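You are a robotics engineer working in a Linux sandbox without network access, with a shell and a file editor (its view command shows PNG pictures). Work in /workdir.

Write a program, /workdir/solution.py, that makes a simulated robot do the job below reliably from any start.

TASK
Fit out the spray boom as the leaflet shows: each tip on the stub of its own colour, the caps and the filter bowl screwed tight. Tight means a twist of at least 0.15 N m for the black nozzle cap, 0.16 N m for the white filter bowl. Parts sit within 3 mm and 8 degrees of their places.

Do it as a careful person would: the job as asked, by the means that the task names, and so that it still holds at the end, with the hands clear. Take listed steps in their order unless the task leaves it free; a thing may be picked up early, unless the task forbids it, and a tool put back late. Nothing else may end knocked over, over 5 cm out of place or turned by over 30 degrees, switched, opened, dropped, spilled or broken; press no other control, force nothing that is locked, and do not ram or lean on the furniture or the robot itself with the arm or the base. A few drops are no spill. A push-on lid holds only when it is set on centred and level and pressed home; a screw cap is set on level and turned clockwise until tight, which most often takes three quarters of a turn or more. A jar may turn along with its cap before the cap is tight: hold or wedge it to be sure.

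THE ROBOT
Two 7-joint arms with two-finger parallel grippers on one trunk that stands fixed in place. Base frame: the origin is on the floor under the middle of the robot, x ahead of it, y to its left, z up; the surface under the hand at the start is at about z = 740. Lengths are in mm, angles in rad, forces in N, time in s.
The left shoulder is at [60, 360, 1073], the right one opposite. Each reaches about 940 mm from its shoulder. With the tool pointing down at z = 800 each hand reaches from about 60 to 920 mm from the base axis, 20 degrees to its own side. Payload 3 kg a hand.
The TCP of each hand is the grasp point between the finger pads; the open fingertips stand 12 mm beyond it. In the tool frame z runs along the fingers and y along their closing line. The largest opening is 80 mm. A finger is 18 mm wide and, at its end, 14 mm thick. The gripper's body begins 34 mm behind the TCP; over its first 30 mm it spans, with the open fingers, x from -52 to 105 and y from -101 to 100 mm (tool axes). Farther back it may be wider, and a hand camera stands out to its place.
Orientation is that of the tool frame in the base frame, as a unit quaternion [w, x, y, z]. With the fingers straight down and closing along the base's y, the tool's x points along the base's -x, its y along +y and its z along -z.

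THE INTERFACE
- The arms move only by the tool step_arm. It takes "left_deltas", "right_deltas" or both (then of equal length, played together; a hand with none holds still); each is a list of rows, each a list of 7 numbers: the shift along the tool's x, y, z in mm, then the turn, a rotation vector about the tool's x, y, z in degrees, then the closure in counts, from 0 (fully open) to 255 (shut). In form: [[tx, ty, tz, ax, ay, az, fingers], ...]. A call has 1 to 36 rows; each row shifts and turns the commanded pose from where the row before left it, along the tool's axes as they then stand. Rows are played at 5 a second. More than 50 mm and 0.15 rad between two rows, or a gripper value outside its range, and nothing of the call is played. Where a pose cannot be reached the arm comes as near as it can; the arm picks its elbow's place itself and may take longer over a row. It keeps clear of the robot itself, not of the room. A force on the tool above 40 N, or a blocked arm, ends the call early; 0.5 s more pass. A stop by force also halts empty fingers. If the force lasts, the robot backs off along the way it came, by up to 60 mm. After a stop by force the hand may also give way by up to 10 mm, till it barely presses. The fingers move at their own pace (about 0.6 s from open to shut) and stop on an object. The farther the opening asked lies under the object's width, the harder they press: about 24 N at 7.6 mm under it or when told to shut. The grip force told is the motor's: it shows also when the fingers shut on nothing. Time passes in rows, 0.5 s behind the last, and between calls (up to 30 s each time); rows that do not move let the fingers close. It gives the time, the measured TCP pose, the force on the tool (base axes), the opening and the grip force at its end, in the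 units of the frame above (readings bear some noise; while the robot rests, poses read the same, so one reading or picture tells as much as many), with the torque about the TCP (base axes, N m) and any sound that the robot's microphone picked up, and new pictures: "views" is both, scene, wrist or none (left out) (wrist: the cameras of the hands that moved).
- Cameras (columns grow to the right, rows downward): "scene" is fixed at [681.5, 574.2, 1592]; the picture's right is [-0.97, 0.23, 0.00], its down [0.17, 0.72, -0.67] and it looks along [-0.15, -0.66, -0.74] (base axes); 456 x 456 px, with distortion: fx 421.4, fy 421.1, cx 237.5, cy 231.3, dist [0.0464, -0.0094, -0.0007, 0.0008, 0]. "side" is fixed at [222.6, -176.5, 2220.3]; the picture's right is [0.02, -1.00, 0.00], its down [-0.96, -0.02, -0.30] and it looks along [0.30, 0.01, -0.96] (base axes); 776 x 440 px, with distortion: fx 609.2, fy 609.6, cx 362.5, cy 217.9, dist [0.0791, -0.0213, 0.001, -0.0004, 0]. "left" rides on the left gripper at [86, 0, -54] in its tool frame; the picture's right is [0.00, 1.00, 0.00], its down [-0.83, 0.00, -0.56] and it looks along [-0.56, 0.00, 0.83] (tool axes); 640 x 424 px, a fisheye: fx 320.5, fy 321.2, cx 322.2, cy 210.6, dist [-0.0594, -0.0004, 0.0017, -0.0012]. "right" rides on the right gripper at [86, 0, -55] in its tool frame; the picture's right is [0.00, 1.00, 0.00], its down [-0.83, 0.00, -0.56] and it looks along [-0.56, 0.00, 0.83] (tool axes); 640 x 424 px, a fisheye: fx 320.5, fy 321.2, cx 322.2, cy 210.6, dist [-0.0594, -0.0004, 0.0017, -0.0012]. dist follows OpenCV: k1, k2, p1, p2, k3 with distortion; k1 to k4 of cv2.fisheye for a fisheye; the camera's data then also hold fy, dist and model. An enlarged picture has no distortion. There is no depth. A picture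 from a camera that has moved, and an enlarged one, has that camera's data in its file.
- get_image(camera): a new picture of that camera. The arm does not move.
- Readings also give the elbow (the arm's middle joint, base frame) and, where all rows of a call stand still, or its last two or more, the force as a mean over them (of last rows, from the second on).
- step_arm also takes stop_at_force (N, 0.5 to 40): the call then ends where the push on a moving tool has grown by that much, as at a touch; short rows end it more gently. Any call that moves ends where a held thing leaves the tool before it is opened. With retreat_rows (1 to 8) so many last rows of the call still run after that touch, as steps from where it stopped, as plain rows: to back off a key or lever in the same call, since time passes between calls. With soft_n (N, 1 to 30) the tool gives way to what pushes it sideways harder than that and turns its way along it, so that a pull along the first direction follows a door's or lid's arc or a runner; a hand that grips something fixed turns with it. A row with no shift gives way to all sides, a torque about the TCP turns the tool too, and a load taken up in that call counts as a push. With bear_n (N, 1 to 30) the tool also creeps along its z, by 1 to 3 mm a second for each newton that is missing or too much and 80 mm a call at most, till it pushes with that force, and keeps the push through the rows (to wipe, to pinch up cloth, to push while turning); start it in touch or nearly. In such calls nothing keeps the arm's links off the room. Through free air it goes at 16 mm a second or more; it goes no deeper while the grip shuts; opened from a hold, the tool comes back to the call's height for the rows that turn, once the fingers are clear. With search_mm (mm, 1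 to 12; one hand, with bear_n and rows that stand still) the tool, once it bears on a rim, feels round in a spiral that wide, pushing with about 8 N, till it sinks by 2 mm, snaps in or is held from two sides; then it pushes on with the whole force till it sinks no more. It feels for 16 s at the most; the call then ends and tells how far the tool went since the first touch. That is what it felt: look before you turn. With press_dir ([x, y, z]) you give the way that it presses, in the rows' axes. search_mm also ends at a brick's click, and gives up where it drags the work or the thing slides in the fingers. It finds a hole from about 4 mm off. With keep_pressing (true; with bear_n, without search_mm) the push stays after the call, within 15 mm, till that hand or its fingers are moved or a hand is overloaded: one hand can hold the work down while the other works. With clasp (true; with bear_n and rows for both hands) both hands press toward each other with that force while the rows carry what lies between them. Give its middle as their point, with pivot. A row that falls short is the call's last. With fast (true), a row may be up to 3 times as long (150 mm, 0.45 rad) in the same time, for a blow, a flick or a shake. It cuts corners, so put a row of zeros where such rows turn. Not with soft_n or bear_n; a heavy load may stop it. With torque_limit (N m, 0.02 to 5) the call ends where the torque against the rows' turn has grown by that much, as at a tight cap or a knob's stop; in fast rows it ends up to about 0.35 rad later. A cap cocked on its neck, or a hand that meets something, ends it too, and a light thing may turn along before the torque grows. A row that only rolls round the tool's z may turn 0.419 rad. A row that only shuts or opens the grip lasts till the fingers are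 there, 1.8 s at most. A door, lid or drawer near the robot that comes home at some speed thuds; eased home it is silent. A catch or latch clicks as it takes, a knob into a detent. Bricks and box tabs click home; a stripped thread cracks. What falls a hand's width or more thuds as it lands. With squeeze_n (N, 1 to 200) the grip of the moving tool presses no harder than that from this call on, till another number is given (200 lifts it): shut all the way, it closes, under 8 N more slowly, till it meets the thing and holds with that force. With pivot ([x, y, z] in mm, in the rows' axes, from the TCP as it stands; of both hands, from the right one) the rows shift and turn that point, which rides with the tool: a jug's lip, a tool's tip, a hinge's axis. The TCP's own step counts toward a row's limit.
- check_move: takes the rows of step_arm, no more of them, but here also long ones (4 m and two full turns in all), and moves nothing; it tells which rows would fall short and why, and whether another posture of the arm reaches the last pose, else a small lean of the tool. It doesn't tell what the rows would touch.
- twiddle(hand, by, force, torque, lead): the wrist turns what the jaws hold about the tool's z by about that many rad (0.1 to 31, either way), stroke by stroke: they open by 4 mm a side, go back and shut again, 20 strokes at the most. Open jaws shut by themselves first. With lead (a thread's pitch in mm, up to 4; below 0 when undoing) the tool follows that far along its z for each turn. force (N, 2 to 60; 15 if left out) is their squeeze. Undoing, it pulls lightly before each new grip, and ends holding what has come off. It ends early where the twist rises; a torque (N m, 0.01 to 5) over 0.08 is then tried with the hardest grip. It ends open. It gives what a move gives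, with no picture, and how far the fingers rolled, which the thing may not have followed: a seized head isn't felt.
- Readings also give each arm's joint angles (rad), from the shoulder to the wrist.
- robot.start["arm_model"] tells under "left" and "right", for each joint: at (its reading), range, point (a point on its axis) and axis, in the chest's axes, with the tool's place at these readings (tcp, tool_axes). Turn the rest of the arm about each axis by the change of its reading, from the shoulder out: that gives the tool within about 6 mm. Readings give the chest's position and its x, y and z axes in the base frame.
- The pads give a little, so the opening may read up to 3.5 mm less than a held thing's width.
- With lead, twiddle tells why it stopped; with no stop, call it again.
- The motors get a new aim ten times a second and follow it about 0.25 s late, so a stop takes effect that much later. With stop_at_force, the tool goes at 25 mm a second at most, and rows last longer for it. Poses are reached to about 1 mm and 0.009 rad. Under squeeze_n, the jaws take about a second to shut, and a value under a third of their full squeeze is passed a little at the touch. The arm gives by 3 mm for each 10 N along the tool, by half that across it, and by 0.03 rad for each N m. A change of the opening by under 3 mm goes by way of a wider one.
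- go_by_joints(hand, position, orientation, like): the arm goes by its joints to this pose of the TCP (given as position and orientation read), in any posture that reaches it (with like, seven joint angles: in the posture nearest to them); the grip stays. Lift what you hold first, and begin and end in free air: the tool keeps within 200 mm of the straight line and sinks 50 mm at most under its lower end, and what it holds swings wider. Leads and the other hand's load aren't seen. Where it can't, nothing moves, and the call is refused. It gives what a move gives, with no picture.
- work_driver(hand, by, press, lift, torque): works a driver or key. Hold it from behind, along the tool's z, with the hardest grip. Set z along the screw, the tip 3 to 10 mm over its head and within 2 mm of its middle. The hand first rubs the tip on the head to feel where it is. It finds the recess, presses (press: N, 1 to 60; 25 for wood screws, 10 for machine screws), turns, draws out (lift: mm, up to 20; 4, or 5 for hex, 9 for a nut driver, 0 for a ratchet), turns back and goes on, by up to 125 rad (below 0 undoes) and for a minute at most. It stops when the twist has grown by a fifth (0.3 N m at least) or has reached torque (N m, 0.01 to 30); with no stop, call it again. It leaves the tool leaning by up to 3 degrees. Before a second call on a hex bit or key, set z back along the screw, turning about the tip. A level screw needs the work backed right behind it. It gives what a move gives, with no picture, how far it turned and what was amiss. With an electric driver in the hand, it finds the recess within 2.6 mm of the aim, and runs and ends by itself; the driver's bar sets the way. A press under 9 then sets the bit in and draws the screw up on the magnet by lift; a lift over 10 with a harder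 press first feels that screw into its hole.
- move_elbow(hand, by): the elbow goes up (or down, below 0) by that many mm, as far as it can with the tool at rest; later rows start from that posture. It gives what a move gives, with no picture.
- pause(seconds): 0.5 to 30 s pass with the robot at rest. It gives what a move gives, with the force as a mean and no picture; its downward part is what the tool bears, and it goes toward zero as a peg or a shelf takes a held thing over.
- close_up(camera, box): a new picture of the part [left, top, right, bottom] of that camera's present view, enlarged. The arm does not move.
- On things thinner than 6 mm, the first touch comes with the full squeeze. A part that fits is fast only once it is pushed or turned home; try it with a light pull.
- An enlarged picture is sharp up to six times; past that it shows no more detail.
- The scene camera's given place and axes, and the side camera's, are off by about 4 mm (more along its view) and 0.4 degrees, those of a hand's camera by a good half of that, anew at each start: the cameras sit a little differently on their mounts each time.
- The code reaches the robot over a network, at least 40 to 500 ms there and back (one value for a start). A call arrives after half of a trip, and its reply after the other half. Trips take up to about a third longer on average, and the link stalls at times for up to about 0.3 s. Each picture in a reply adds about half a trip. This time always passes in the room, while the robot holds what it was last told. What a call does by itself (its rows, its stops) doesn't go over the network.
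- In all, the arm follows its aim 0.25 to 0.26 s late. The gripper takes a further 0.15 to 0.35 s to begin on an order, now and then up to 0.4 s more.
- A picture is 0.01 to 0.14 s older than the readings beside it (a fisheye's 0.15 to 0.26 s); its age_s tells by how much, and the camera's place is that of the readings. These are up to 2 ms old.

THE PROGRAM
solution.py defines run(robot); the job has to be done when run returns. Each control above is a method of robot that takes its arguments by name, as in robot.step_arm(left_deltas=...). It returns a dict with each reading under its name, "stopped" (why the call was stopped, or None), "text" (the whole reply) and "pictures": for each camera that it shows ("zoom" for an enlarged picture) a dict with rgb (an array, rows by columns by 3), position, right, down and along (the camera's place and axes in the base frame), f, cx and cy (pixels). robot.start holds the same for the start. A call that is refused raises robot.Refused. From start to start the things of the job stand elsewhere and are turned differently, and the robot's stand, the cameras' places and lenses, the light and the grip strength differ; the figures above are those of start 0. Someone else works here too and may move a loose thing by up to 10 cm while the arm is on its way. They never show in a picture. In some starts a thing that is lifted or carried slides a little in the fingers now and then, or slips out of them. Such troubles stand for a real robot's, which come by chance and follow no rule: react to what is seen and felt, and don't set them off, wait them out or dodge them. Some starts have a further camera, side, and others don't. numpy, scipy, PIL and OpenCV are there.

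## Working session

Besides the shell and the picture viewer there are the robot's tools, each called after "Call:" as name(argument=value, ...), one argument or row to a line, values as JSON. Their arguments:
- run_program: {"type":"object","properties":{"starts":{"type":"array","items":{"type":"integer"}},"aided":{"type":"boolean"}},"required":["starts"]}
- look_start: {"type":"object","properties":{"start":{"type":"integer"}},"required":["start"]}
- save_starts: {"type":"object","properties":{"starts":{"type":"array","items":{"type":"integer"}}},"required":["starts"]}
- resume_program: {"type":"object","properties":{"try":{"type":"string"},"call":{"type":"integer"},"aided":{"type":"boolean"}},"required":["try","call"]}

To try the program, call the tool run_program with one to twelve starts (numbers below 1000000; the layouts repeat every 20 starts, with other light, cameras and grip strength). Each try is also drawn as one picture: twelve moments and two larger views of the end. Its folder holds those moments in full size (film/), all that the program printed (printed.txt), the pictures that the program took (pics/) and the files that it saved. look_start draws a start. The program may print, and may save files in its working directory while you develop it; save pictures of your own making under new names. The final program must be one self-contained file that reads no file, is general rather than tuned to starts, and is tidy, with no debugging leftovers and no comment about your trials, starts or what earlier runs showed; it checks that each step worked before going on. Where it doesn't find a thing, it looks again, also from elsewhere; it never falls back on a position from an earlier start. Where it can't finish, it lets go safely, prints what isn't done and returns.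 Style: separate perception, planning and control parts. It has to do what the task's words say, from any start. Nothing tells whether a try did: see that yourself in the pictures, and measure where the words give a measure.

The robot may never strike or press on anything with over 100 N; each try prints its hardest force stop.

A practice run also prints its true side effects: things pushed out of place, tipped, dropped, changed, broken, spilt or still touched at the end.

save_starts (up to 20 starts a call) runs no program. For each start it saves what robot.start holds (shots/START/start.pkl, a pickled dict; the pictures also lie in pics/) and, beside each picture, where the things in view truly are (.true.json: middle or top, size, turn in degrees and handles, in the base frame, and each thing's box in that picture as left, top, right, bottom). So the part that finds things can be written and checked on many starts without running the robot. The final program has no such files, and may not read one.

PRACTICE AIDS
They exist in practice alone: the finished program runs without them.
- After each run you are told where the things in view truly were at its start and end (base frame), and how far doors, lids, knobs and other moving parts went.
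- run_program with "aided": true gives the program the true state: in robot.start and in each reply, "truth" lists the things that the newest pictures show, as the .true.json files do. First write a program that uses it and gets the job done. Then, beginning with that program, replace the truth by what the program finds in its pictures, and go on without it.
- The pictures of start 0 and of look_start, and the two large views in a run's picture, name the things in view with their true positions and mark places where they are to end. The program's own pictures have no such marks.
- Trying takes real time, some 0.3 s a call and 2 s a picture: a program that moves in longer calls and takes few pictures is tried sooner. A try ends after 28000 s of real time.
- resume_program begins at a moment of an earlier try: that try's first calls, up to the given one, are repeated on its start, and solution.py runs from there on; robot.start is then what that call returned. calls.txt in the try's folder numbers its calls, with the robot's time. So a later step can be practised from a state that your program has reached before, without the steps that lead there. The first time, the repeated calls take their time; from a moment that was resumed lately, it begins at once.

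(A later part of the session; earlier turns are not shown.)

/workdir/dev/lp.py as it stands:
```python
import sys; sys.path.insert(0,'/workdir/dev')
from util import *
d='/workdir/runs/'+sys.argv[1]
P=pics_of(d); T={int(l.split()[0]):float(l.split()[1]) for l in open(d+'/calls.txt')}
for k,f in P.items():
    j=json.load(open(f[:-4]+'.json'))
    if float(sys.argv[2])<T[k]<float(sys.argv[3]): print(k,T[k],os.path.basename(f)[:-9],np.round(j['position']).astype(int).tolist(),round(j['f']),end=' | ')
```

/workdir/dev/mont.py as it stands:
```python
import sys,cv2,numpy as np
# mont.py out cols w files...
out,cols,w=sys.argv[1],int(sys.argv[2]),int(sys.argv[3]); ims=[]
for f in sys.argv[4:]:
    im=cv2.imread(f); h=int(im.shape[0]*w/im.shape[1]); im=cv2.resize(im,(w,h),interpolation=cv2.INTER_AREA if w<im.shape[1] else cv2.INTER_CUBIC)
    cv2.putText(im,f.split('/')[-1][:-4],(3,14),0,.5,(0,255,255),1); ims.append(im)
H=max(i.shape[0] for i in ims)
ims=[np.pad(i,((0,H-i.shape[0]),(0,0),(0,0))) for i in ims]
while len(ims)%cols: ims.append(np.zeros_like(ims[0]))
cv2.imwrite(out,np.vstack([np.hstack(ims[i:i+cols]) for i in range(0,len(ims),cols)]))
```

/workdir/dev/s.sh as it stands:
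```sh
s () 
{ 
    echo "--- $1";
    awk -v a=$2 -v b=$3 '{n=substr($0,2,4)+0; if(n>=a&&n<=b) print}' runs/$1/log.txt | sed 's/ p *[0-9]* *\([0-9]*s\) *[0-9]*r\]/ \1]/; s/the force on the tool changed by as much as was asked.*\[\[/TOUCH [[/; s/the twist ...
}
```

Call:
run_program(
  starts=[48,61,71,73,74,76,77,78],
  aided=true,
)

```text
start 48: the program ran to its end; ended at 1647 s after 798 calls; force stops 0; side effects: none; picture: runs/031_start48/film.png
truly, at the start (base frame, mm): white nozzle strainer middle [566.0, 30.0, 753.0], turned 112.0 degrees; brass swirl core middle [680.0, 121.0, 766.0], turned -81.0 degrees; green nozzle tip middle [584.0, -456.0, 748.0], turned -96.0 degrees; white nozzle strainer middle [469.0, 62.0, 753.0], turned -10.0 degrees; brass swirl core middle [687.0, 75.0, 766.0], turned -81.0 degrees; yellow nozzle tip middle [792.0, -694.0, 748.0], turned -66.0 degrees; white nozzle strainer middle [671.0, -249.0, 753.0], turned -55.0 degrees; brass swirl core middle [694.0, 30.0, 766.0], turned -81.0 degrees; red nozzle tip middle [621.0, -594.0, 760.0], turned 160.0 degrees; white nozzle strainer middle [495.0, -275.0, 753.0], turned -16.0 degrees; brass swirl core middle [701.0, -16.0, 766.0], turned -81.0 degrees; blue nozzle tip middle [483.0, -568.0, 748.0], turned -102.0 degrees; orange filter screen middle [448.0, -87.0, 762.0], turned 89.0 degrees; black nozzle cap middle [731.0, -656.0, 751.0], turned 29.0 degrees; black nozzle cap middle [768.0, -543.0, 751.0], turned 70.0 degrees; black nozzle cap middle [470.0, -504.0, 751.0], turned -54.0 degrees
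truly, at the end (base frame, mm): white nozzle strainer middle [600.0, -95.0, 797.0], turned 109.0 degrees; brass swirl core middle [600.0, -95.0, 816.0], turned 51.0 degrees; green nozzle tip middle [600.0, -95.0, 824.0], turned 156.0 degrees; white nozzle strainer middle [600.0, -182.0, 797.0], turned -11.0 degrees; brass swirl core middle [600.0, -182.0, 816.0], turned -82.0 degrees; yellow nozzle tip middle [600.0, -182.0, 824.0], turned -51.0 degrees; white nozzle strainer middle [600.0, -338.0, 797.0], turned -100.0 degrees; brass swirl core middle [600.0, -338.0, 816.0], turned -98.0 degrees; red nozzle tip middle [600.0, -337.0, 824.0], turned 174.0 degrees; white nozzle strainer middle [600.0, -425.0, 797.0], turned -48.0 degrees; brass swirl core middle [600.0, -425.0, 816.0], turned -100.0 degrees; blue nozzle tip middle [600.0, -425.0, 824.0], turned -94.0 degrees; orange filter screen middle [600.0, -260.0, 814.0], turned 88.0 degrees; black nozzle cap middle [600.0, -425.0, 817.0], turned 34.0 degrees; black nozzle cap middle [600.0, -338.0, 817.0], turned 59.0 degrees; black nozzle cap middle [600.0, -182.0, 817.0], turned -67.0 degrees
798 The boom is fitted out
end 798 calls 145 pics 1647 s 1498 real 125 cpu 301 MB

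start 61: the program ran to its end; ended at 441 s after 310 calls; force stops 0; side effects: none; picture: runs/031_start61/film.png
truly, at the start (base frame, mm): white nozzle strainer middle [706.0, 213.0, 753.0], turned 171.0 degrees; brass swirl core middle [588.0, 356.0, 766.0], turned -103.0 degrees; green nozzle tip middle [549.0, -156.0, 748.0], turned 171.0 degrees; white nozzle strainer middle [424.0, 272.0, 753.0], turned 136.0 degrees; brass swirl core middle [578.0, 311.0, 766.0], turned -103.0 degrees; yellow nozzle tip middle [648.0, -494.0, 748.0], turned 6.0 degrees; white nozzle strainer middle [734.0, -140.0, 753.0], turned -20.0 degrees; brass swirl core middle [568.0, 266.0, 766.0], turned -103.0 degrees; red nozzle tip middle [493.0, -316.0, 748.0], turned 148.0 degrees; white nozzle strainer middle [744.0, 243.0, 753.0], turned 29.0 degrees; brass swirl core middle [558.0, 222.0, 766.0], turned -103.0 degrees; blue nozzle tip middle [772.0, -257.0, 748.0], turned -133.0 degrees; orange filter screen middle [650.0, -25.0, 762.0], turned -123.0 degrees; black nozzle cap middle [688.0, -138.0, 751.0], turned 18.0 degrees; black nozzle cap middle [782.0, -369.0, 751.0], turned -26.0 degrees; black nozzle cap middle [665.0, -341.0, 751.0], turned -40.0 degrees
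truly, at the end (base frame, mm): white nozzle strainer middle [706.0, 213.0, 753.0], turned 171.0 degrees; brass swirl core middle [588.0, 356.0, 766.0], turned -103.0 degrees; green nozzle tip middle [549.0, -156.0, 748.0], turned 171.0 degrees; white nozzle strainer middle [424.0, 272.0, 753.0], turned 136.0 degrees; brass swirl core middle [578.0, 311.0, 766.0], turned -103.0 degrees; yellow nozzle tip middle [648.0, -494.0, 748.0], turned 6.0 degrees; white nozzle strainer middle [600.0, -225.0, 797.0], turned -33.0 degrees; brass swirl core middle [568.0, 266.0, 766.0], turned -103.0 degrees; red nozzle tip middle [493.0, -316.0, 748.0], turned 148.0 degrees; white nozzle strainer middle [744.0, 243.0, 753.0], turned 29.0 degrees; brass swirl core middle [558.0, 222.0, 766.0], turned -103.0 degrees; blue nozzle tip middle [772.0, -257.0, 748.0], turned -133.0 degrees; orange filter screen middle [650.0, -25.0, 762.0], turned -123.0 degrees; black nozzle cap middle [688.0, -138.0, 751.0], turned 18.0 degrees; black nozzle cap middle [782.0, -369.0, 751.0], turned -26.0 degrees; black nozzle cap middle [665.0, -341.0, 751.0], turned -40.0 degrees
309 Stopped: not found: strainer
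end 310 calls 99 pics 441 s 520 real 80 cpu 321 MB

start 71: the program ran to its end; ended at 715 s after 547 calls; force stops 0; side effects: none; picture: runs/031_start71/film.png
truly, at the start (base frame, mm): white nozzle strainer middle [751.0, 88.0, 753.0], turned -86.0 degrees; brass swirl core middle [464.0, 239.0, 766.0], turned -81.0 degrees; green nozzle tip middle [475.0, -481.0, 748.0], turned -4.0 degrees; white nozzle strainer middle [528.0, -35.0, 753.0], turned -48.0 degrees; brass swirl core middle [471.0, 193.0, 766.0], turned -81.0 degrees; yellow nozzle tip middle [532.0, -589.0, 748.0], turned 177.0 degrees; white nozzle strainer middle [715.0, -58.0, 753.0], turned -160.0 degrees; brass swirl core middle [478.0, 148.0, 766.0], turned -81.0 degrees; red nozzle tip middle [649.0, -635.0, 748.0], turned -38.0 degrees; white nozzle strainer middle [484.0, -213.0, 753.0], turned -153.0 degrees; brass swirl core middle [486.0, 102.0, 766.0], turned -81.0 degrees; blue nozzle tip middle [608.0, -388.0, 748.0], turned -174.0 degrees; orange filter screen middle [666.0, 319.0, 762.0], turned -1.0 degrees; black nozzle cap middle [679.0, -555.0, 751.0], turned -141.0 degrees; black nozzle cap middle [466.0, -145.0, 751.0], turned 157.0 degrees; black nozzle cap middle [669.0, -435.0, 751.0], turned 163.0 degrees
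truly, at the end (base frame, mm): white nozzle strainer middle [600.0, 5.0, 797.0], turned 12.0 degrees; brass swirl core middle [600.0, 4.0, 818.0], turned -163.0 degrees; green nozzle tip middle [475.0, -481.0, 748.0], turned -4.0 degrees; white nozzle strainer middle [600.0, -82.0, 797.0], turned -61.0 degrees; brass swirl core middle [471.0, 193.0, 766.0], turned -81.0 degrees; yellow nozzle tip middle [532.0, -589.0, 748.0], turned 177.0 degrees; white nozzle strainer middle [600.0, -238.0, 797.0], turned -147.0 degrees; brass swirl core middle [478.0, 148.0, 766.0], turned -81.0 degrees; red nozzle tip middle [649.0, -635.0, 748.0], turned -38.0 degrees; white nozzle strainer middle [600.0, -325.0, 797.0], turned -169.0 degrees; brass swirl core middle [486.0, 102.0, 766.0], turned -81.0 degrees; blue nozzle tip middle [608.0, -388.0, 748.0], turned -174.0 degrees; orange filter screen middle [666.0, 319.0, 762.0], turned -1.0 degrees; black nozzle cap middle [679.0, -555.0, 751.0], turned -141.0 degrees; black nozzle cap middle [466.0, -145.0, 751.0], turned 157.0 degrees; black nozzle cap middle [669.0, -435.0, 751.0], turned 163.0 degrees
546 Stopped: not found: core
end 547 calls 125 pics 715 s 729 real 94 cpu 319 MB

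start 73: the program ran to its end; ended at 941 s after 623 calls; force stops 0; side effects: none; picture: runs/031_start73/film.png
truly, at the start (base frame, mm): white nozzle strainer middle [694.0, 439.0, 753.0], turned -98.0 degrees; brass swirl core middle [703.0, 366.0, 766.0], turned -82.0 degrees; green nozzle tip middle [600.0, -371.0, 748.0], turned 104.0 degrees; white nozzle strainer middle [846.0, -72.0, 753.0], turned 52.0 degrees; brass swirl core middle [710.0, 321.0, 766.0], turned -82.0 degrees; yellow nozzle tip middle [582.0, -461.0, 748.0], turned 91.0 degrees; white nozzle strainer middle [797.0, 161.0, 753.0], turned -11.0 degrees; brass swirl core middle [716.0, 275.0, 766.0], turned -82.0 degrees; red nozzle tip middle [888.0, -436.0, 748.0], turned -27.0 degrees; white nozzle strainer middle [640.0, 289.0, 753.0], turned 127.0 degrees; brass swirl core middle [723.0, 230.0, 766.0], turned -82.0 degrees; blue nozzle tip middle [752.0, -117.0, 748.0], turned 119.0 degrees; orange filter screen middle [756.0, -3.0, 762.0], turned 135.0 degrees; black nozzle cap middle [819.0, -370.0, 751.0], turned -60.0 degrees; black nozzle cap middle [494.0, -480.0, 751.0], turned 80.0 degrees; black nozzle cap middle [657.0, -548.0, 751.0], turned 107.0 degrees
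truly, at the end (base frame, mm): white nozzle strainer middle [700.0, 105.0, 797.0], turned 146.0 degrees; brass swirl core middle [700.0, 105.0, 816.0], turned -82.0 degrees; green nozzle tip middle [600.0, -371.0, 748.0], turned 104.0 degrees; white nozzle strainer middle [700.0, -225.0, 797.0], turned 55.0 degrees; brass swirl core middle [700.0, 18.0, 816.0], turned -95.0 degrees; yellow nozzle tip middle [582.0, -461.0, 748.0], turned 91.0 degrees; white nozzle strainer middle [700.0, -138.0, 797.0], turned 79.0 degrees; brass swirl core middle [701.0, -137.0, 819.0], turned -93.0 degrees; red nozzle tip middle [888.0, -436.0, 748.0], turned -27.0 degrees; white nozzle strainer middle [700.0, 18.0, 797.0], turned 121.0 degrees; brass swirl core middle [723.0, 230.0, 766.0], turned -82.0 degrees; blue nozzle tip middle [752.0, -117.0, 748.0], turned 119.0 degrees; orange filter screen middle [756.0, -3.0, 762.0], turned 135.0 degrees; black nozzle cap middle [819.0, -370.0, 751.0], turned -60.0 degrees; black nozzle cap middle [494.0, -480.0, 751.0], turned 80.0 degrees; black nozzle cap middle [657.0, -548.0, 751.0], turned 107.0 degrees
622 Stopped: not found: core
end 623 calls 152 pics 940 s 945 real 149 cpu 322 MB

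start 74: the program ran to its end; ended at 466 s after 344 calls; force stops 0; side effects: strainer is still touched; picture: runs/031_start74/film.png
truly, at the start (base frame, mm): white nozzle strainer middle [759.0, -83.0, 753.0], turned 162.0 degrees; brass swirl core middle [468.0, 287.0, 766.0], turned -83.0 degrees; green nozzle tip middle [668.0, -122.0, 748.0], turned -158.0 degrees; white nozzle strainer middle [475.0, 380.0, 753.0], turned -40.0 degrees; brass swirl core middle [474.0, 242.0, 766.0], turned -83.0 degrees; yellow nozzle tip middle [504.0, -413.0, 748.0], turned -90.0 degrees; white nozzle strainer middle [535.0, 56.0, 753.0], turned 0.0 degrees; brass swirl core middle [479.0, 196.0, 766.0], turned -83.0 degrees; red nozzle tip middle [703.0, -285.0, 748.0], turned 126.0 degrees; white nozzle strainer middle [665.0, 73.0, 753.0], turned 87.0 degrees; brass swirl core middle [485.0, 150.0, 766.0], turned -83.0 degrees; blue nozzle tip middle [513.0, -134.0, 748.0], turned 15.0 degrees; orange filter screen middle [627.0, 288.0, 762.0], turned -124.0 degrees; black nozzle cap middle [483.0, -564.0, 751.0], turned -157.0 degrees; black nozzle cap middle [460.0, -99.0, 751.0], turned -177.0 degrees; black nozzle cap middle [706.0, -192.0, 751.0], turned -2.0 degrees
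truly, at the end (base frame, mm): white nozzle strainer middle [600.0, -225.0, 797.0], turned 158.0 degrees; brass swirl core middle [468.0, 287.0, 766.0], turned -83.0 degrees; green nozzle tip middle [668.0, -122.0, 748.0], turned -158.0 degrees; white nozzle strainer middle [481.0, -150.0, 995.0], turned 165.0 degrees; brass swirl core middle [474.0, 242.0, 766.0], turned -83.0 degrees; yellow nozzle tip middle [504.0, -413.0, 748.0], turned -90.0 degrees; white nozzle strainer middle [600.0, -137.0, 797.0], turned 10.0 degrees; brass swirl core middle [479.0, 196.0, 766.0], turned -83.0 degrees; red nozzle tip middle [703.0, -285.0, 748.0], turned 126.0 degrees; white nozzle strainer middle [600.0, 18.0, 797.0], turned 81.0 degrees; brass swirl core middle [485.0, 150.0, 766.0], turned -83.0 degrees; blue nozzle tip middle [513.0, -134.0, 748.0], turned 15.0 degrees; orange filter screen middle [627.0, 288.0, 762.0], turned -124.0 degrees; black nozzle cap middle [483.0, -564.0, 751.0], turned -157.0 degrees; black nozzle cap middle [460.0, -99.0, 751.0], turned -177.0 degrees; black nozzle cap middle [706.0, -192.0, 751.0], turned -2.0 degrees
341 Stopped: too many things went wrong
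344 The hands are not put away: there is no free way for the right hand
end 344 calls 64 pics 466 s 477 real 49 cpu 303 MB

start 76: the program ran to its end; ended at 3171 s after 1652 calls; force stops 0; side effects: none; picture: runs/031_start76/film.png
truly, at the start (base frame, mm): white nozzle strainer middle [560.0, 244.0, 753.0], turned 176.0 degrees; brass swirl core middle [635.0, 281.0, 766.0], turned -84.0 degrees; green nozzle tip middle [741.0, -514.0, 748.0], turned 120.0 degrees; white nozzle strainer middle [570.0, 111.0, 753.0], turned -174.0 degrees; brass swirl core middle [640.0, 236.0, 766.0], turned -84.0 degrees; yellow nozzle tip middle [688.0, -305.0, 748.0], turned 75.0 degrees; white nozzle strainer middle [687.0, 343.0, 753.0], turned -153.0 degrees; brass swirl core middle [645.0, 190.0, 766.0], turned -84.0 degrees; red nozzle tip middle [550.0, -303.0, 748.0], turned -149.0 degrees; white nozzle strainer middle [762.0, 195.0, 753.0], turned 151.0 degrees; brass swirl core middle [650.0, 144.0, 766.0], turned -84.0 degrees; blue nozzle tip middle [683.0, -490.0, 748.0], turned 76.0 degrees; orange filter screen middle [486.0, -85.0, 762.0], turned 87.0 degrees; black nozzle cap middle [532.0, -522.0, 751.0], turned -120.0 degrees; black nozzle cap middle [734.0, -465.0, 751.0], turned 90.0 degrees; black nozzle cap middle [483.0, -444.0, 751.0], turned -25.0 degrees
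truly, at the end (base frame, mm): white nozzle strainer middle [650.0, 55.0, 797.0], turned 174.0 degrees; brass swirl core middle [650.0, 55.0, 816.0], turned -99.0 degrees; green nozzle tip middle [650.0, 55.0, 824.0], turned 180.0 degrees; white nozzle strainer middle [650.0, -275.0, 797.0], turned -169.0 degrees; brass swirl core middle [650.0, -32.0, 816.0], turned -84.0 degrees; yellow nozzle tip middle [650.0, -32.0, 824.0], turned 90.0 degrees; white nozzle strainer middle [650.0, -188.0, 797.0], turned -101.0 degrees; brass swirl core middle [650.0, -187.0, 816.0], turned -99.0 degrees; red nozzle tip middle [650.0, -187.0, 824.0], turned -100.0 degrees; white nozzle strainer middle [650.0, -32.0, 797.0], turned 142.0 degrees; brass swirl core middle [650.0, -275.0, 816.0], turned -98.0 degrees; blue nozzle tip middle [650.0, -274.0, 824.0], turned 76.0 degrees; orange filter screen middle [605.0, -44.0, 750.0], turned 1.0 degrees; black nozzle cap middle [650.0, -188.0, 817.0], turned -112.0 degrees; black nozzle cap middle [650.0, -275.0, 817.0], turned 78.0 degrees; black nozzle cap middle [650.0, -32.0, 817.0], turned -106.0 degrees
1652 The boom is fitted out
end 1652 calls 324 pics 3171 s 2847 real 312 cpu 313 MB

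start 77: the program ran to its end; ended at 1731 s after 1007 calls; force stops 0; side effects: none; picture: runs/031_start77/film.png
truly, at the start (base frame, mm): white nozzle strainer middle [740.0, 238.0, 753.0], turned 22.0 degrees; brass swirl core middle [488.0, 290.0, 766.0], turned -97.0 degrees; green nozzle tip middle [564.0, -562.0, 748.0], turned -147.0 degrees; white nozzle strainer middle [495.0, 61.0, 753.0], turned 53.0 degrees; brass swirl core middle [483.0, 244.0, 766.0], turned -97.0 degrees; yellow nozzle tip middle [575.0, -173.0, 756.0], turned -177.0 degrees; white nozzle strainer middle [630.0, 245.0, 753.0], turned 127.0 degrees; brass swirl core middle [478.0, 199.0, 766.0], turned -97.0 degrees; red nozzle tip middle [483.0, -499.0, 748.0], turned 106.0 degrees; white nozzle strainer middle [685.0, -54.0, 753.0], turned -83.0 degrees; brass swirl core middle [472.0, 153.0, 766.0], turned -97.0 degrees; blue nozzle tip middle [724.0, -457.0, 748.0], turned 46.0 degrees; orange filter screen middle [644.0, 432.0, 762.0], turned -54.0 degrees; black nozzle cap middle [669.0, -274.0, 751.0], turned 129.0 degrees; black nozzle cap middle [759.0, -85.0, 751.0], turned -115.0 degrees; black nozzle cap middle [656.0, -160.0, 751.0], turned 35.0 degrees
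truly, at the end (base frame, mm): white nozzle strainer middle [600.0, 18.0, 797.0], turned 10.0 degrees; brass swirl core middle [600.0, 105.0, 816.0], turned -112.0 degrees; green nozzle tip middle [564.0, -562.0, 748.0], turned -147.0 degrees; white nozzle strainer middle [600.0, 105.0, 797.0], turned 38.0 degrees; brass swirl core middle [600.0, 18.0, 816.0], turned -110.0 degrees; yellow nozzle tip middle [575.0, -173.0, 756.0], turned -177.0 degrees; white nozzle strainer middle [600.0, -138.0, 797.0], turned 169.0 degrees; brass swirl core middle [600.0, -137.0, 816.0], turned -111.0 degrees; red nozzle tip middle [600.0, -137.0, 825.0], turned 100.0 degrees; white nozzle strainer middle [600.0, -225.0, 797.0], turned -82.0 degrees; brass swirl core middle [600.0, -225.0, 816.0], turned -14.0 degrees; blue nozzle tip middle [600.0, -225.0, 825.0], turned 46.0 degrees; orange filter screen middle [644.0, 432.0, 762.0], turned -54.0 degrees; black nozzle cap middle [669.0, -274.0, 751.0], turned 129.0 degrees; black nozzle cap middle [759.0, -85.0, 751.0], turned -115.0 degrees; black nozzle cap middle [656.0, -160.0, 751.0], turned 35.0 degrees
1005 Stopped: not found: red tip
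end 1007 calls 186 pics 1731 s 1495 real 168 cpu 310 MB

start 78: the program ran to its end; ended at 414 s after 311 calls; force stops 0; side effects: none; picture: runs/031_start78/film.png
truly, at the start (base frame, mm): white nozzle strainer middle [828.0, 280.0, 753.0], turned 53.0 degrees; brass swirl core middle [687.0, 206.0, 766.0], turned -78.0 degrees; green nozzle tip middle [654.0, -438.0, 748.0], turned 3.0 degrees; white nozzle strainer middle [785.0, 290.0, 753.0], turned -34.0 degrees; brass swirl core middle [697.0, 161.0, 766.0], turned -78.0 degrees; yellow nozzle tip middle [541.0, -524.0, 748.0], turned 66.0 degrees; white nozzle strainer middle [796.0, -94.0, 753.0], turned -150.0 degrees; brass swirl core middle [707.0, 116.0, 766.0], turned -78.0 degrees; red nozzle tip middle [836.0, -549.0, 748.0], turned -146.0 degrees; white nozzle strainer middle [742.0, -98.0, 753.0], turned -101.0 degrees; brass swirl core middle [717.0, 71.0, 766.0], turned -78.0 degrees; blue nozzle tip middle [599.0, -288.0, 748.0], turned -100.0 degrees; orange filter screen middle [654.0, 318.0, 762.0], turned -64.0 degrees; black nozzle cap middle [692.0, -285.0, 751.0], turned -20.0 degrees; black nozzle cap middle [507.0, -304.0, 751.0], turned 21.0 degrees; black nozzle cap middle [849.0, -352.0, 751.0], turned 4.0 degrees
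truly, at the end (base frame, mm): white nozzle strainer middle [828.0, 280.0, 753.0], turned 53.0 degrees; brass swirl core middle [687.0, 206.0, 766.0], turned -78.0 degrees; green nozzle tip middle [654.0, -438.0, 748.0], turned 3.0 degrees; white nozzle strainer middle [785.0, 290.0, 753.0], turned -34.0 degrees; brass swirl core middle [697.0, 161.0, 766.0], turned -78.0 degrees; yellow nozzle tip middle [541.0, -524.0, 748.0], turned 66.0 degrees; white nozzle strainer middle [796.0, -94.0, 753.0], turned -150.0 degrees; brass swirl core middle [707.0, 116.0, 766.0], turned -78.0 degrees; red nozzle tip middle [836.0, -549.0, 748.0], turned -146.0 degrees; white nozzle strainer middle [650.0, -275.0, 797.0], turned -103.0 degrees; brass swirl core middle [717.0, 71.0, 766.0], turned -78.0 degrees; blue nozzle tip middle [599.0, -288.0, 748.0], turned -100.0 degrees; orange filter screen middle [654.0, 318.0, 762.0], turned -64.0 degrees; black nozzle cap middle [692.0, -285.0, 751.0], turned -20.0 degrees; black nozzle cap middle [507.0, -304.0, 751.0], turned 21.0 degrees; black nozzle cap middle [849.0, -352.0, 751.0], turned 4.0 degrees
310 Stopped: not found: strainer
end 311 calls 99 pics 414 s 516 real 91 cpu 312 MB
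```

```bash
cd /workdir; python3 dev/summ.py runs/031_start* | grep -v -e unwound -e catches | sed -E 's/^ +[0-9]+ (## (Trouble: there is no|Looking))/      \1/' | uniq -c | cut -c1-170 | sed 's/^ *1 //' | grep -v "has left the fingers" | head -190
```

```text
== runs/031_start48 [ 798 p145   1647s  1498r] e calib 0 sight 0.60/1.2 held 0.45/0.7 OK
   tw 6.8T 9.0T 7.0T 7.0T 6.5T | str -32.5..-32.0 cor -6.3..-5.5 tip -0.3..0.4 cap -9.8 scr -10.2..-10.2 bowl -11.9
     312 ## TEST DROP core [625.9 -23.7 839.3]
     355 ## TEST DROP blue tip [ 576.2 -453.3  845.9]
     434 ## drag green tip [ 583.52 -455.51  748.65] lean 0 dir 0
     436 ## Drawing the green tip into the open
     466 ## TEST DROP green tip [ 558.6 -436.8  875.1]
     485 ## TEST DROP green tip [599.1 -94.7 852.2]
     495 ## The green tip is not where it was
     503 plan left RELAY pick [629.4 100.8 757. ] yaw -163 tilt -24 op 33 place [430.6  89.3 757.5] yaw -40 tilt 51
     550 ## TEST DROP cap [ 574.8 -369.3  857.9]
     656 ## TEST DROP cap [ 686.4 -579.2  838.4]
== runs/031_start61 [ 310 p 99    441s   520r] e calib 0 sight 0.77/0.9 held 0.00/0.0 FAILED
   tw  | 
     134 ## TEST DROP strainer [ 600.  -224.5  863.7]
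      3       ## Looking for: strainer
     309 ## Stopped: not found: strainer
== runs/031_start71 [ 547 p125    715s   729r] e calib 0 sight 0.59/0.9 held 0.64/0.9 FAILED
   tw  | str -33.3..-32.3
     234 ## TEST DROP strainer [600.1   7.8 859.1]
     248 plan left RELAY pick [686.5 -19.1 755.8] yaw 23 tilt 10 op 28 place [404.9 -17.9 764.3] yaw -40 tilt 54
     274 plan left RELAY pick [397.5 -12.5 757.2] yaw -46 tilt -29 op 28 place [417.1 -28.2 762.8] yaw -40 tilt 54
     330 ## TEST DROP core [596.8   5.8 852.8]
      3       ## Looking for: core
     546 ## Stopped: not found: core
== runs/031_start73 [ 623 p152    940s   945r] e calib 0 sight 0.53/1.3 held 0.59/1.0 FAILED
   tw  | str -32.9..-32.2 cor -5.6..-5.6
     163 ## TEST DROP strainer [696.8 105.4 863. ]
     183 ## TEST DROP strainer [699.5 104.6 891.4]
      ## Looking for: strainer
     307 plan left RELAY pick [739.8 134.3 757. ] yaw -134 tilt -24 op 18 place [515.6 109.5 765.7] yaw -40 tilt 54
     425 ## TEST DROP core [ 697.  -137.1  852.7]
      3       ## Looking for: core
     622 ## Stopped: not found: core
== runs/031_start74 [ 344 p 64    466s   477r] e calib 0 sight 0.63/0.7 held 0.57/0.7 FAILED
   tw  | str -32.8..-32.3
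     220 ## TEST DROP strainer [580.1 144.2 858.6]
     235 plan left RELAY pick [590.6 179.8 756.7] yaw 30 tilt 20 op 18 place [ 414.  -248.4  757.2] yaw -60 tilt -28
     265 plan right RELAY pick [ 424.4 -257.8  757.2] yaw 0 tilt 44 op 28 place [ 418.5 -238.7  756.5] yaw 20 tilt -16
     12       ## Trouble: there is no free way for the right hand
     341 ## Stopped: too many things went wrong
     344 ## The hands are not put away: there is no free way for the right hand
== runs/031_start76 [1652 p324   3171s  2847r] e calib 0 sight 0.48/1.4 held 0.37/1.4 OK
   tw 7.3T 6.6T 7.3T 8.3T 6.8T | str -32.7..-32.5 cor -6.7..-5.9 tip -0.8..0.2 cap -10.0 scr -9.6..-9.6 bowl -11.8
     211 ## The strainer is not where it was
     219 plan left RELAY pick [610.9 336.4 757.2] yaw -1 tilt -29 op 18 place [468.4  92.9 766.8] yaw -20 tilt 54
     231 held score 0.83 shift [-0.63  0.18  0.02] turn 0.0 ERR [ 0.4  -0.45  2.19] tilt 1
     248 stop step_arm stopped in row 4 (right hand): the held thing left the tool; the commanded pose is now the measured one [[0.3, 0.6, 0.4], [-0.2, 0.3, 0.
     261 plan right RELAY pick [481.4  82.3 757.2] yaw -33 tilt 44 op 28 place [452.7  90.1 765.5] yaw 40 tilt -39
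     271 stop step_arm stopped in row 17 (right hand): the held thing left the tool; the commanded pose is now the measured one [[-0.6, -0.9, -0.2], [-1.2, -0.
      ## Looking for: strainer
     344 plan right RELAY pick [498.5  87.  757.2] yaw 1 tilt 44 op 28 place [472.8  50.1 765.5] yaw 40 tilt -39
     508 ## TEST DROP red tip [ 549.4 -301.7  876.3]
     581 ## TEST DROP yellow tip [ 688.2 -304.6  884.8]
     619 plan right RELAY pick [ 521.8 -308.3  757.3] yaw 15 tilt -33 op 33 place [460.4  59.2 759.7] yaw 80 tilt 52
     624 ## Trouble: the fingers did not get hold of the red tip
     633 plan right RELAY pick [ 523.9 -308.1  757. ] yaw 15 tilt -24 op 33 place [460.   57.1 758.9] yaw 80 tilt 52
     736 ## TEST DROP cap [ 649.9 -187.7  866.8]
     753 stop step_arm stopped in row 5 (right hand): the held thing left the tool; the commanded pose is now the measured one [[0.0, -1.1, 1.2], [-0.7, 0.3, -
     774 stop step_arm stopped in row 12 (right hand): the held thing left the tool; the commanded pose is now the measured one [[0.8, -0.3, -0.4], [-0.5, -0.2
      ## Looking for: cap
     895 plan right RELAY pick [ 515.3 -353.1  768.2] yaw 15 tilt 49 op 45 place [455.2 132.2 760.5] yaw 40 tilt -36
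     916 plan right RELAY pick [ 542.7 -241.2  758.9] yaw 109 tilt -14 op 45 place [ 457.1 -226.5  764.5] yaw 40 tilt 54
     972 plan left RELAY pick [481.4 152.5 757.8] yaw 36 tilt 49 op 45 place [457.7 116.8 768.6] yaw -20 tilt -41
     1049 ## TEST DROP screen [ 649.2 -106.4  859.9]
     1063 plan right RELAY pick [829.9 -28.3 757.2] yaw 2 tilt -29 op 36 place [461.6 -21.  765.6] yaw 60 tilt 54
     1121 ## TEST DROP bowl [ 649.2 -109.5  893.6]
     1133 ## drag bowl [566.9  -34.75 761.2 ] lean 90 dir -60
     1135 ## Drawing the bowl into the open
      2       ## Looking for: bowl
     1276 ## The bowl is not where it was
      ## Looking for: bowl
     1399 ## Trouble: the bowl does not go into the filter socket
     1402 stop go_by_joints stopped (right hand): the held thing left the tool; the commanded pose is now the measured one [[1.0, -0.6, 0.2], [0.3, 0.4, 0.1]]
     1404 ## TEST DROP bowl [ 457.8 -105.8  844.9]
      ## Looking for: bowl
     1479 ## The bowl is not where it was
      ## Looking for: bowl
     1555 plan right RELAY pick [ 473.4 -152.1  790.9] yaw 15 tilt -33 op 56 place [460.5  16.5 764.9] yaw 40 tilt 54
     1560 ## Trouble: the fingers did not get hold of the bowl
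     1569 plan right RELAY pick [ 473.8 -153.3  790.9] yaw 45 tilt -33 op 56 place [460.5  16.5 764.9] yaw 40 tilt 54
     1598 plan right RELAY pick [439.7   2.3 764.1] yaw 40 tilt -33 op 56 place [461.1  17.1 765.1] yaw 40 tilt 54
== runs/031_start77 [1007 p186   1731s  1495r] e calib 0 sight 0.48/1.2 held 0.36/1.1 FAILED
   tw  | str -32.6..-32.2 cor -6.2..-6.1 tip 0.1..0.1
     172 ## TEST DROP strainer [530.2  -3.2 840.3]
     201 ## TEST DROP strainer [620.2 209.2 841.4]
     245 plan left RELAY pick [649.7 209.6 755.8] yaw -60 tilt 10 op 28 place [ 437.4 -128.6  770. ] yaw -20 tilt -42
     273 plan left RELAY pick [457.4  67.6 757.2] yaw -12 tilt -29 op 28 place [397.4 -12.2 762.8] yaw -40 tilt 54
     326 plan right RELAY pick [ 451.1 -133.9  757.2] yaw -26 tilt 44 op 28 place [ 421.5 -129.1  765.5] yaw 20 tilt -39
     360 ## TEST DROP strainer [ 577.7 -138.4  892.1]
     372 ## drag strainer [ 536.61 -109.28  746.45] lean 83 dir 106
     374 ## Drawing the strainer into the open
     391 ## drag strainer [ 501.1  -119.65  746.45] lean 83 dir 106
     393 ## Drawing the strainer into the open
     411 plan right RELAY pick [ 458.6 -119.6  757.2] yaw 107 tilt 44 op 28 place [ 423.1 -131.9  765.5] yaw 40 tilt -39
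     585 ## TEST DROP core [ 603.  -225.   850.5]
     614 ## TEST DROP core [532.4 214.8 834.8]
     653 ## drag core [ 589.8  -296.44  746.6 ] lean 90 dir -168
     654 ## Drawing the core into the open
     667 ## Trouble: the right hand cannot take the core
     675 ## drag core [ 616.21 -290.05  746.6 ] lean 90 dir -171
     677 ## Drawing the core into the open
     694 plan right RELAY pick [ 636.9 -291.2  757.3] yaw 9 tilt 38 op 27 place [ 424.  -128.2  757.3] yaw 20 tilt -34
     797 ## TEST DROP red tip [ 600.4 -139.2  852.8]
      3       ## Looking for: red tip
     1005 ## Stopped: not found: red tip
== runs/031_start78 [ 311 p 99    414s   516r] e calib 0 sight 0.76/0.5 held 0.00/0.0 FAILED
   tw  | 
     135 ## TEST DROP strainer [ 651.  -274.7  863. ]
      3       ## Looking for: strainer
     310 ## Stopped: not found: strainer
```

```bash
cd /workdir; . dev/s.sh; (s 031_start74 262 300; s 031_start76 1118 1150;  s 031_start76 1196 1205; s 031_start76 1265 1420 | grep -v "^.\{14\}  *[a-z]* *\[" ;) | cut -c1-190
```

```text
--- 031_start74
[ 264 373s] sight True right strainer [ 422.09 -257.81  753.  ] lean 180 dir 0 score 0.63 ERR [0.09 0.19 0.  ] tilt 180 known 15
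[ 265 373s]   plan right RELAY pick [ 424.4 -257.8  757.2] yaw 0 tilt 44 op 28 place [ 418.5 -238.7  756.5] yaw 20 tilt -16
[ 272 388s]   picked op 12.9 grip [ 8.    0.   -4.23] pitch 136.0 elbow [ 287.6 -341.  1306.1]
[ 272 388s]   unwinding [ 424.7 -257.8  780.9] yaw 0 tilt 44 [0.02 0.52 0.18 2.22 0.07 1.17 0.16]
[ 275 395s] ## unwound right [ 480.1 -150.3 1000.6] yaw 0 tilt -0 [ 0.27 -0.14  0.2   2.43  0.04  0.85  0.43]
[ 275 395s] ## Trouble: there is no free way for the right hand
[ 275 395s]   unwinding [ 480.1 -150.3 1000.6] yaw 0 tilt -0 [ 0.27 -0.14  0.2   2.43  0.04  0.85  0.43]
[ 278 398s] ## unwound right [ 480.  -150.3 1000.4] yaw 0 tilt 0 [ 0.27 -0.14  0.2   2.43  0.04  0.85  0.43]
[ 278 398s]   unwinding [ 480.  -150.3 1000.4] yaw 0 tilt 0 [ 0.27 -0.14  0.2   2.43  0.04  0.85  0.43]
[ 281 401s] ## unwound right [ 480.  -150.1 1000.2] yaw 0 tilt 0 [ 0.27 -0.14  0.2   2.43  0.04  0.85  0.43]
[ 281 401s] ## Trouble: there is no free way for the right hand
[ 281 401s]   unwinding [ 480.  -150.1 1000.2] yaw 0 tilt 0 [ 0.27 -0.14  0.2   2.43  0.04  0.85  0.43]
[ 284 404s] ## unwound right [ 480.  -150.4 1000.3] yaw 0 tilt 0 [ 0.27 -0.14  0.2   2.43  0.04  0.85  0.43]
[ 284 404s]   unwinding [ 480.  -150.4 1000.3] yaw 0 tilt 0 [ 0.27 -0.14  0.2   2.43  0.04  0.85  0.43]
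[ 287 408s] ## unwound right [ 479.9 -150.4 1000.4] yaw 0 tilt 0 [ 0.27 -0.14  0.2   2.43  0.04  0.85  0.43]
[ 287 408s] ## Trouble: there is no free way for the right hand
[ 287 408s]   unwinding [ 479.9 -150.4 1000.4] yaw 0 tilt 0 [ 0.27 -0.14  0.2   2.43  0.04  0.85  0.43]
[ 290 411s] ## unwound right [ 480.1 -150.2 1000.2] yaw 0 tilt 0 [ 0.27 -0.14  0.2   2.43  0.04  0.85  0.43]
[ 290 411s]   unwinding [ 480.1 -150.2 1000.2] yaw 0 tilt 0 [ 0.27 -0.14  0.2   2.43  0.04  0.85  0.43]
[ 293 414s] ## unwound right [ 480.  -150.5 1000.2] yaw 0 tilt 0 [ 0.27 -0.14  0.2   2.43  0.04  0.85  0.43]
[ 293 414s] ## Trouble: there is no free way for the right hand
[ 293 414s]   unwinding [ 480.  -150.5 1000.2] yaw 0 tilt 0 [ 0.27 -0.14  0.2   2.43  0.04  0.85  0.43]
[ 296 417s] ## unwound right [ 480.  -150.5 1000.2] yaw 0 tilt 0 [ 0.27 -0.14  0.2   2.43  0.04  0.85  0.43]
[ 296 417s]   unwinding [ 480.  -150.5 1000.2] yaw 0 tilt 0 [ 0.27 -0.14  0.2   2.43  0.04  0.85  0.43]
[ 299 420s] ## unwound right [ 479.9 -150.4 1000.3] yaw 0 tilt 0 [ 0.27 -0.14  0.2   2.43  0.04  0.85  0.43]
[ 299 420s] ## Trouble: there is no free way for the right hand
[ 299 420s]   unwinding [ 479.9 -150.4 1000.3] yaw 0 tilt 0 [ 0.27 -0.14  0.2   2.43  0.04  0.85  0.43]
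--- 031_start76
[1119 2176s]   picked op 42.5 grip [ 0.35  0.   41.9 ] pitch -0.1 elbow [ 328.2 -373.2 1261.7]
[1121 2182s] ## TEST DROP bowl [ 649.2 -109.5  893.6]
[1121 2182s] ## Trouble: the bowl has left the fingers
[1121 2182s]   unwinding [ 649.2 -109.5  893.6] yaw 15 tilt 0 [ 0.25  0.5   0.17  1.86 -0.12  0.79  0.21]
[1125 2189s] ## unwound right [ 480.5 -149.8 1000. ] yaw 0 tilt -0 [ 0.41 -0.14  0.05  2.43  0.01  0.85  0.46]
[1128 2192s]   looked around [ 649.2 -109.5  893.6] known 1
[1133 2199s] sight True right bowl [566.9  -34.75 761.2 ] lean 90 dir -60 score 0.73  known 1
[1133 2199s] ## drag bowl [566.9  -34.75 761.2 ] lean 90 dir -60
[1135 2203s] ## Drawing the bowl into the open
[1149 2233s]   looked around [532.12 -54.5  761.2 ] known 0
[1149 2233s] ## Looking for: bowl
--- 031_start76
--- 031_start76
[1273 2412s] survey wall -634.0 leaf (array([ 899.34, -107.5 ,  744.  ]), array([ 1.  , -0.08,  0.  ]), np.float64(213.0133069708264)) boards [[672.0, 215.0, 6.0, 58.0, 97.0, 0.0, 760.0, 740
[1276 2433s] ## The bowl is not where it was
[1279 2437s]   looked around [531.24 -48.85 765.  ] known 0
[1279 2437s] sight False right bowl [531.24 -48.85 765.  ] lean 0 dir 0 score 0.77  known 0
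[1279 2437s] ## Looking for: bowl
[1346 2525s] survey wall -634.0 leaf (array([900.33, -95.5 , 744.  ]), array([ 1.  , -0.08,  0.  ]), 210.0) boards [[670.0, 215.0, 6.0, 59.0, 97.0, 0.0, 760.0, 740.0], [625.0, -456.0, 0.0, 2
[1350 2548s] sight True right bowl [530.11 -47.21 765.  ] lean 0 dir 0 score 0.71  known 1
[1351 2548s]   plan right direct pick [530.1 -47.2 782.4] yaw 15 tilt 0 op 55 place [ 650.  -109.8  836. ] yaw 15 tilt 0
[1357 2567s]   picked op 42.4 grip [-0.28  0.   43.2 ] pitch 0.1 elbow [ 238.4 -229.6 1310.4]
[1360 2571s]   held score 0.46 shift [ 0.03 -0.11  1.34] turn 0.0 
[1363 2578s]    stop step_arm stopped in row 17 (right hand): TOUCH [[0.2, -0.1, -1.1], [1.0, -0.1, -0.1]]
[1363 2578s] ## The bowl catches on the filter socket
[1366 2583s]   held score 0.49 shift [ 0.01 -0.13 -0.04] turn 0.0 
[1370 2591s]    stop step_arm stopped in row 18 (right hand): TOUCH [[-0.2, -0.2, 0.3], [-0.3, 0.3, 0.1]]
[1370 2591s] ## The bowl catches on the filter socket
[1373 2596s]   held score 0.47 shift [-0.08 -0.07 -0.15] turn 0.0 
[1378 2606s]    stop step_arm stopped in row 19 (right hand): TOUCH [[-0.6, 0.1, 0.1], [-1.0, 0.5, -0.1]]
[1378 2606s] ## The bowl catches on the filter socket
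[1381 2610s]   held score 0.51 shift [0.35 0.02 0.52] turn 0.0 
[1383 2616s]    stop step_arm stopped in row 18 (right hand): TOUCH [[-0.2, -0.2, 0.5], [-1.0, 0.3, 0.0]]
[1383 2616s] ## The bowl catches on the filter socket
[1386 2620s]   held score 0.47 shift [-0.26 -0.08 -0.42] turn 0.0 
[1393 2633s]    stop step_arm stopped in row 19 (right hand): TOUCH [[0.0, -0.1, -0.5], [-0.1, 0.2, 0.1]]
[1393 2633s] ## The bowl catches on the filter socket
[1396 2637s]   held score 0.49 shift [0.08 0.06 0.15] turn 0.0 
[1398 2644s]    stop step_arm stopped in row 18 (right hand): TOUCH [[0.2, 0.5, -0.3], [-0.8, 0.3, 1.0]]
[1398 2644s] ## The bowl catches on the filter socket
[1399 2646s] ## Trouble: the bowl does not go into the filter socket
[1402 2652s]    stop go_by_joints stopped (right hand): the held thing left the tool; the commanded pose is now the measured one [[1.0, -0.6, 0.2], [0.3, 0.4, 0.1]]
[1402 2652s] ## unwound right [ 479.8 -150.1 1000.5] yaw 0 tilt -0 [ 0.48 -0.14 -0.01  2.43 -0.    0.85  0.46]
[1404 2658s] ## TEST DROP bowl [ 457.8 -105.8  844.9]
[1404 2658s] ## Trouble: the bowl has left the fingers
[1409 2665s] ## unwound right [ 479.7 -150.4 1000. ] yaw -0 tilt 0 [ 0.43 -0.14  0.04  2.42  0.    0.86  0.46]
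[1412 2668s]   looked around [ 457.8 -105.8  844.9] known 0
[1412 2668s] ## Looking for: bowl
```

```bash
cd /workdir; python3 dev/lp.py 031_start76 2225 2240; echo; python3 dev/lp.py 031_start76 2425 2440; echo;  python3 dev/lp.py 031_start76 2540 2575; echo; python3 dev/lp.py 031_start76 2660 2670;  . dev/s.sh; s 031_start76 1412 1652 | grep -v "survey wall" | cut -c1-160
```

```text
1149 2233.0 1217 [398, -57, 1054] 493 | 
1276 2433.7 1346 [429, -75, 904] 1106 | 1279 2437.3 1349 [397, -47, 1052] 493 | 
1349 2548.6 1420 [505, -150, 907] 1126 | 1350 2549.4 1421 [505, -150, 907] 493 | 1360 2571.4 1431 [566, -134, 952] 601 | 
1412 2667.9 1484 [323, -107, 1054] 493 | --- 031_start76
[1412 2668s]   looked around [ 457.8 -105.8  844.9] known 0
[1412 2668s] ## Looking for: bowl
[1476 2752s]      bowl [ 474.9 -152.2  765. ] 180 0.53
[1479 2775s] ## The bowl is not where it was
[1483 2780s]   looked around [ 474.92 -152.22  765.  ] known 0
[1483 2780s] sight False right bowl [ 474.92 -152.22  765.  ] lean 180 dir 0 score 0.53  known 0
[1483 2780s] ## Looking for: bowl
[1526 2837s]   unwinding [ 415.9 -613.8 1011.7] yaw 0 tilt 0 [ 0.21 -0.37 -0.82  2.5  -0.34  0.93 -0.36]
[1531 2846s] ## unwound right [ 480.4 -150.3 1000.4] yaw 0 tilt 0 [ 0.45 -0.14  0.01  2.43  0.    0.85  0.46]
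[1550 2870s]      bowl [ 474.9 -152.2  765. ] 180 0.45
[1554 2894s] sight True right bowl [ 475.15 -151.61  765.  ] lean 180 dir 0 score 0.74  known 1
[1555 2894s]   plan right RELAY pick [ 473.4 -152.1  790.9] yaw 15 tilt -33 op 56 place [460.5  16.5 764.9] yaw 40 tilt 54
[1560 2908s] ## Trouble: the fingers did not get hold of the bowl
[1560 2908s]   unwinding [ 473.6 -151.8  817.3] yaw 15 tilt -33 [ 0.98  0.45 -0.44  2.75  0.02 -0.56  0.35]
[1564 2919s] ## unwound right [ 480.2 -150.1 1000.3] yaw -0 tilt -0 [ 0.45 -0.14  0.01  2.43 -0.    0.85  0.47]
[1568 2924s] sight True right bowl [ 475.09 -151.97  765.  ] lean 180 dir 0 score 0.75  known 1
[1569 2924s]   plan right RELAY pick [ 473.8 -153.3  790.9] yaw 45 tilt -33 op 56 place [460.5  16.5 764.9] yaw 40 tilt 54
[1579 2947s]   picked op 42.2 grip [0.21 0.   2.96] pitch -147.1 elbow [ 276.2 -368.  1314.6]
[1581 2952s]   held score 0.71 shift [-0.34 -0.27 -0.01] turn 0.0 
[1583 2957s]   let go at [459.24  15.3  762.42] lean 93.1 F [1.6 0.4 1.3] op 42.2
[1588 2964s]   looked around [459.24  15.3  762.42] known 1
[1589 2964s]   unwinding [411.   15.2 998. ] yaw 0 tilt 0 [-0.46 -0.04  1.27  2.28  0.04  0.87  0.79]
[1593 2975s] ## unwound right [ 480.1 -149.9 1000. ] yaw -0 tilt -0 [ 0.41 -0.14  0.05  2.43  0.01  0.85  0.46]
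[1597 2980s] sight True right bowl [438.78   1.59 761.2 ] lean 90 dir -140 score 0.49  known 1
[1598 2980s]   plan right RELAY pick [439.7   2.3 764.1] yaw 40 tilt -33 op 56 place [461.1  17.1 765.1] yaw 40 tilt 54
[1606 2997s]   picked op 41.8 grip [-18.21   0.    15.33] pitch -57.1 elbow [ 223.9 -184.9 1294.3]
[1609 3003s]   held score 0.37 shift [-0.7  -0.64 -0.05] turn 0.0 
[1611 3008s]    stop step_arm stopped in row 10 (right hand): TOUCH [[0.5, -1.1, 0.8], [0.6, -0.2, 0.2]]
[1611 3008s]   let go at [459.64  16.15 741.02] lean 3.0 F [ 0.6 -0.2  0.2] op 41.5
[1617 3015s] sight True right bowl [458.9   15.86 765.  ] lean 0 dir 0 score 0.52  known 1
[1618 3015s]   plan right direct pick [458.9  15.9 782.4] yaw 30 tilt 0 op 55 place [ 650.  -109.8  836. ] yaw 15 tilt 0
[1624 3028s]   picked op 41.2 grip [-0.39 -0.   42.6 ] pitch -0.2 elbow [ 199.6 -196.  1320.3]
[1626 3031s]   held score 0.46 shift [0.15 0.16 0.29] turn 0.0 
[1628 3038s]    stop step_arm stopped in row 20 (right hand): TOUCH [[-0.5, -0.1, 0.1], [0.6, 0.6, -0.2]]
[1628 3038s]   let go at [ 649.1  -109.8   794.99] lean 0.2 F [ 0.6  0.6 -0.2] op 41.0
[1633 3043s]   fitted bowl filter rise -7.5 score 1.00 
[1640 3111s]   twist right 12 (12.008, False) [ 650.1 -109.9  861.8] yaw 23 tilt 0
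[1647 3161s]    stop twiddle TORQUE [[0.2, 1.4, 0.6], [-0.2, -0.7, 0.6]]
[1648 3164s]   twist right 12 (6.807, True) [ 649.8 -109.7  859.5] yaw 23 tilt 0
[1651 3166s]   fitted bowl filter rise -11.8 score 1.00 
[1651 3166s] ## Fitted: bowl on the filter socket
[1652 3171s] ## The boom is fitted out
[1652 3171s] end
```

```bash
cd /workdir; P=runs/031_start76/pics; python3 dev/lp.py 031_start76 2770 2781; python3 dev/mont.py dev/m.png 3 420 $P/1217_zoom.png $P/1346_zoom.png $P/1420_zoom.png $P/1431_zoom.png $P/1484_zoom.png $(ls $P/155[0-9]_zoom.png | head -1)
```

```text
1479 2775.5 1551 [372, -178, 905] 1115 | 1483 2780.3 1556 [341, -149, 1053] 493 | 
```

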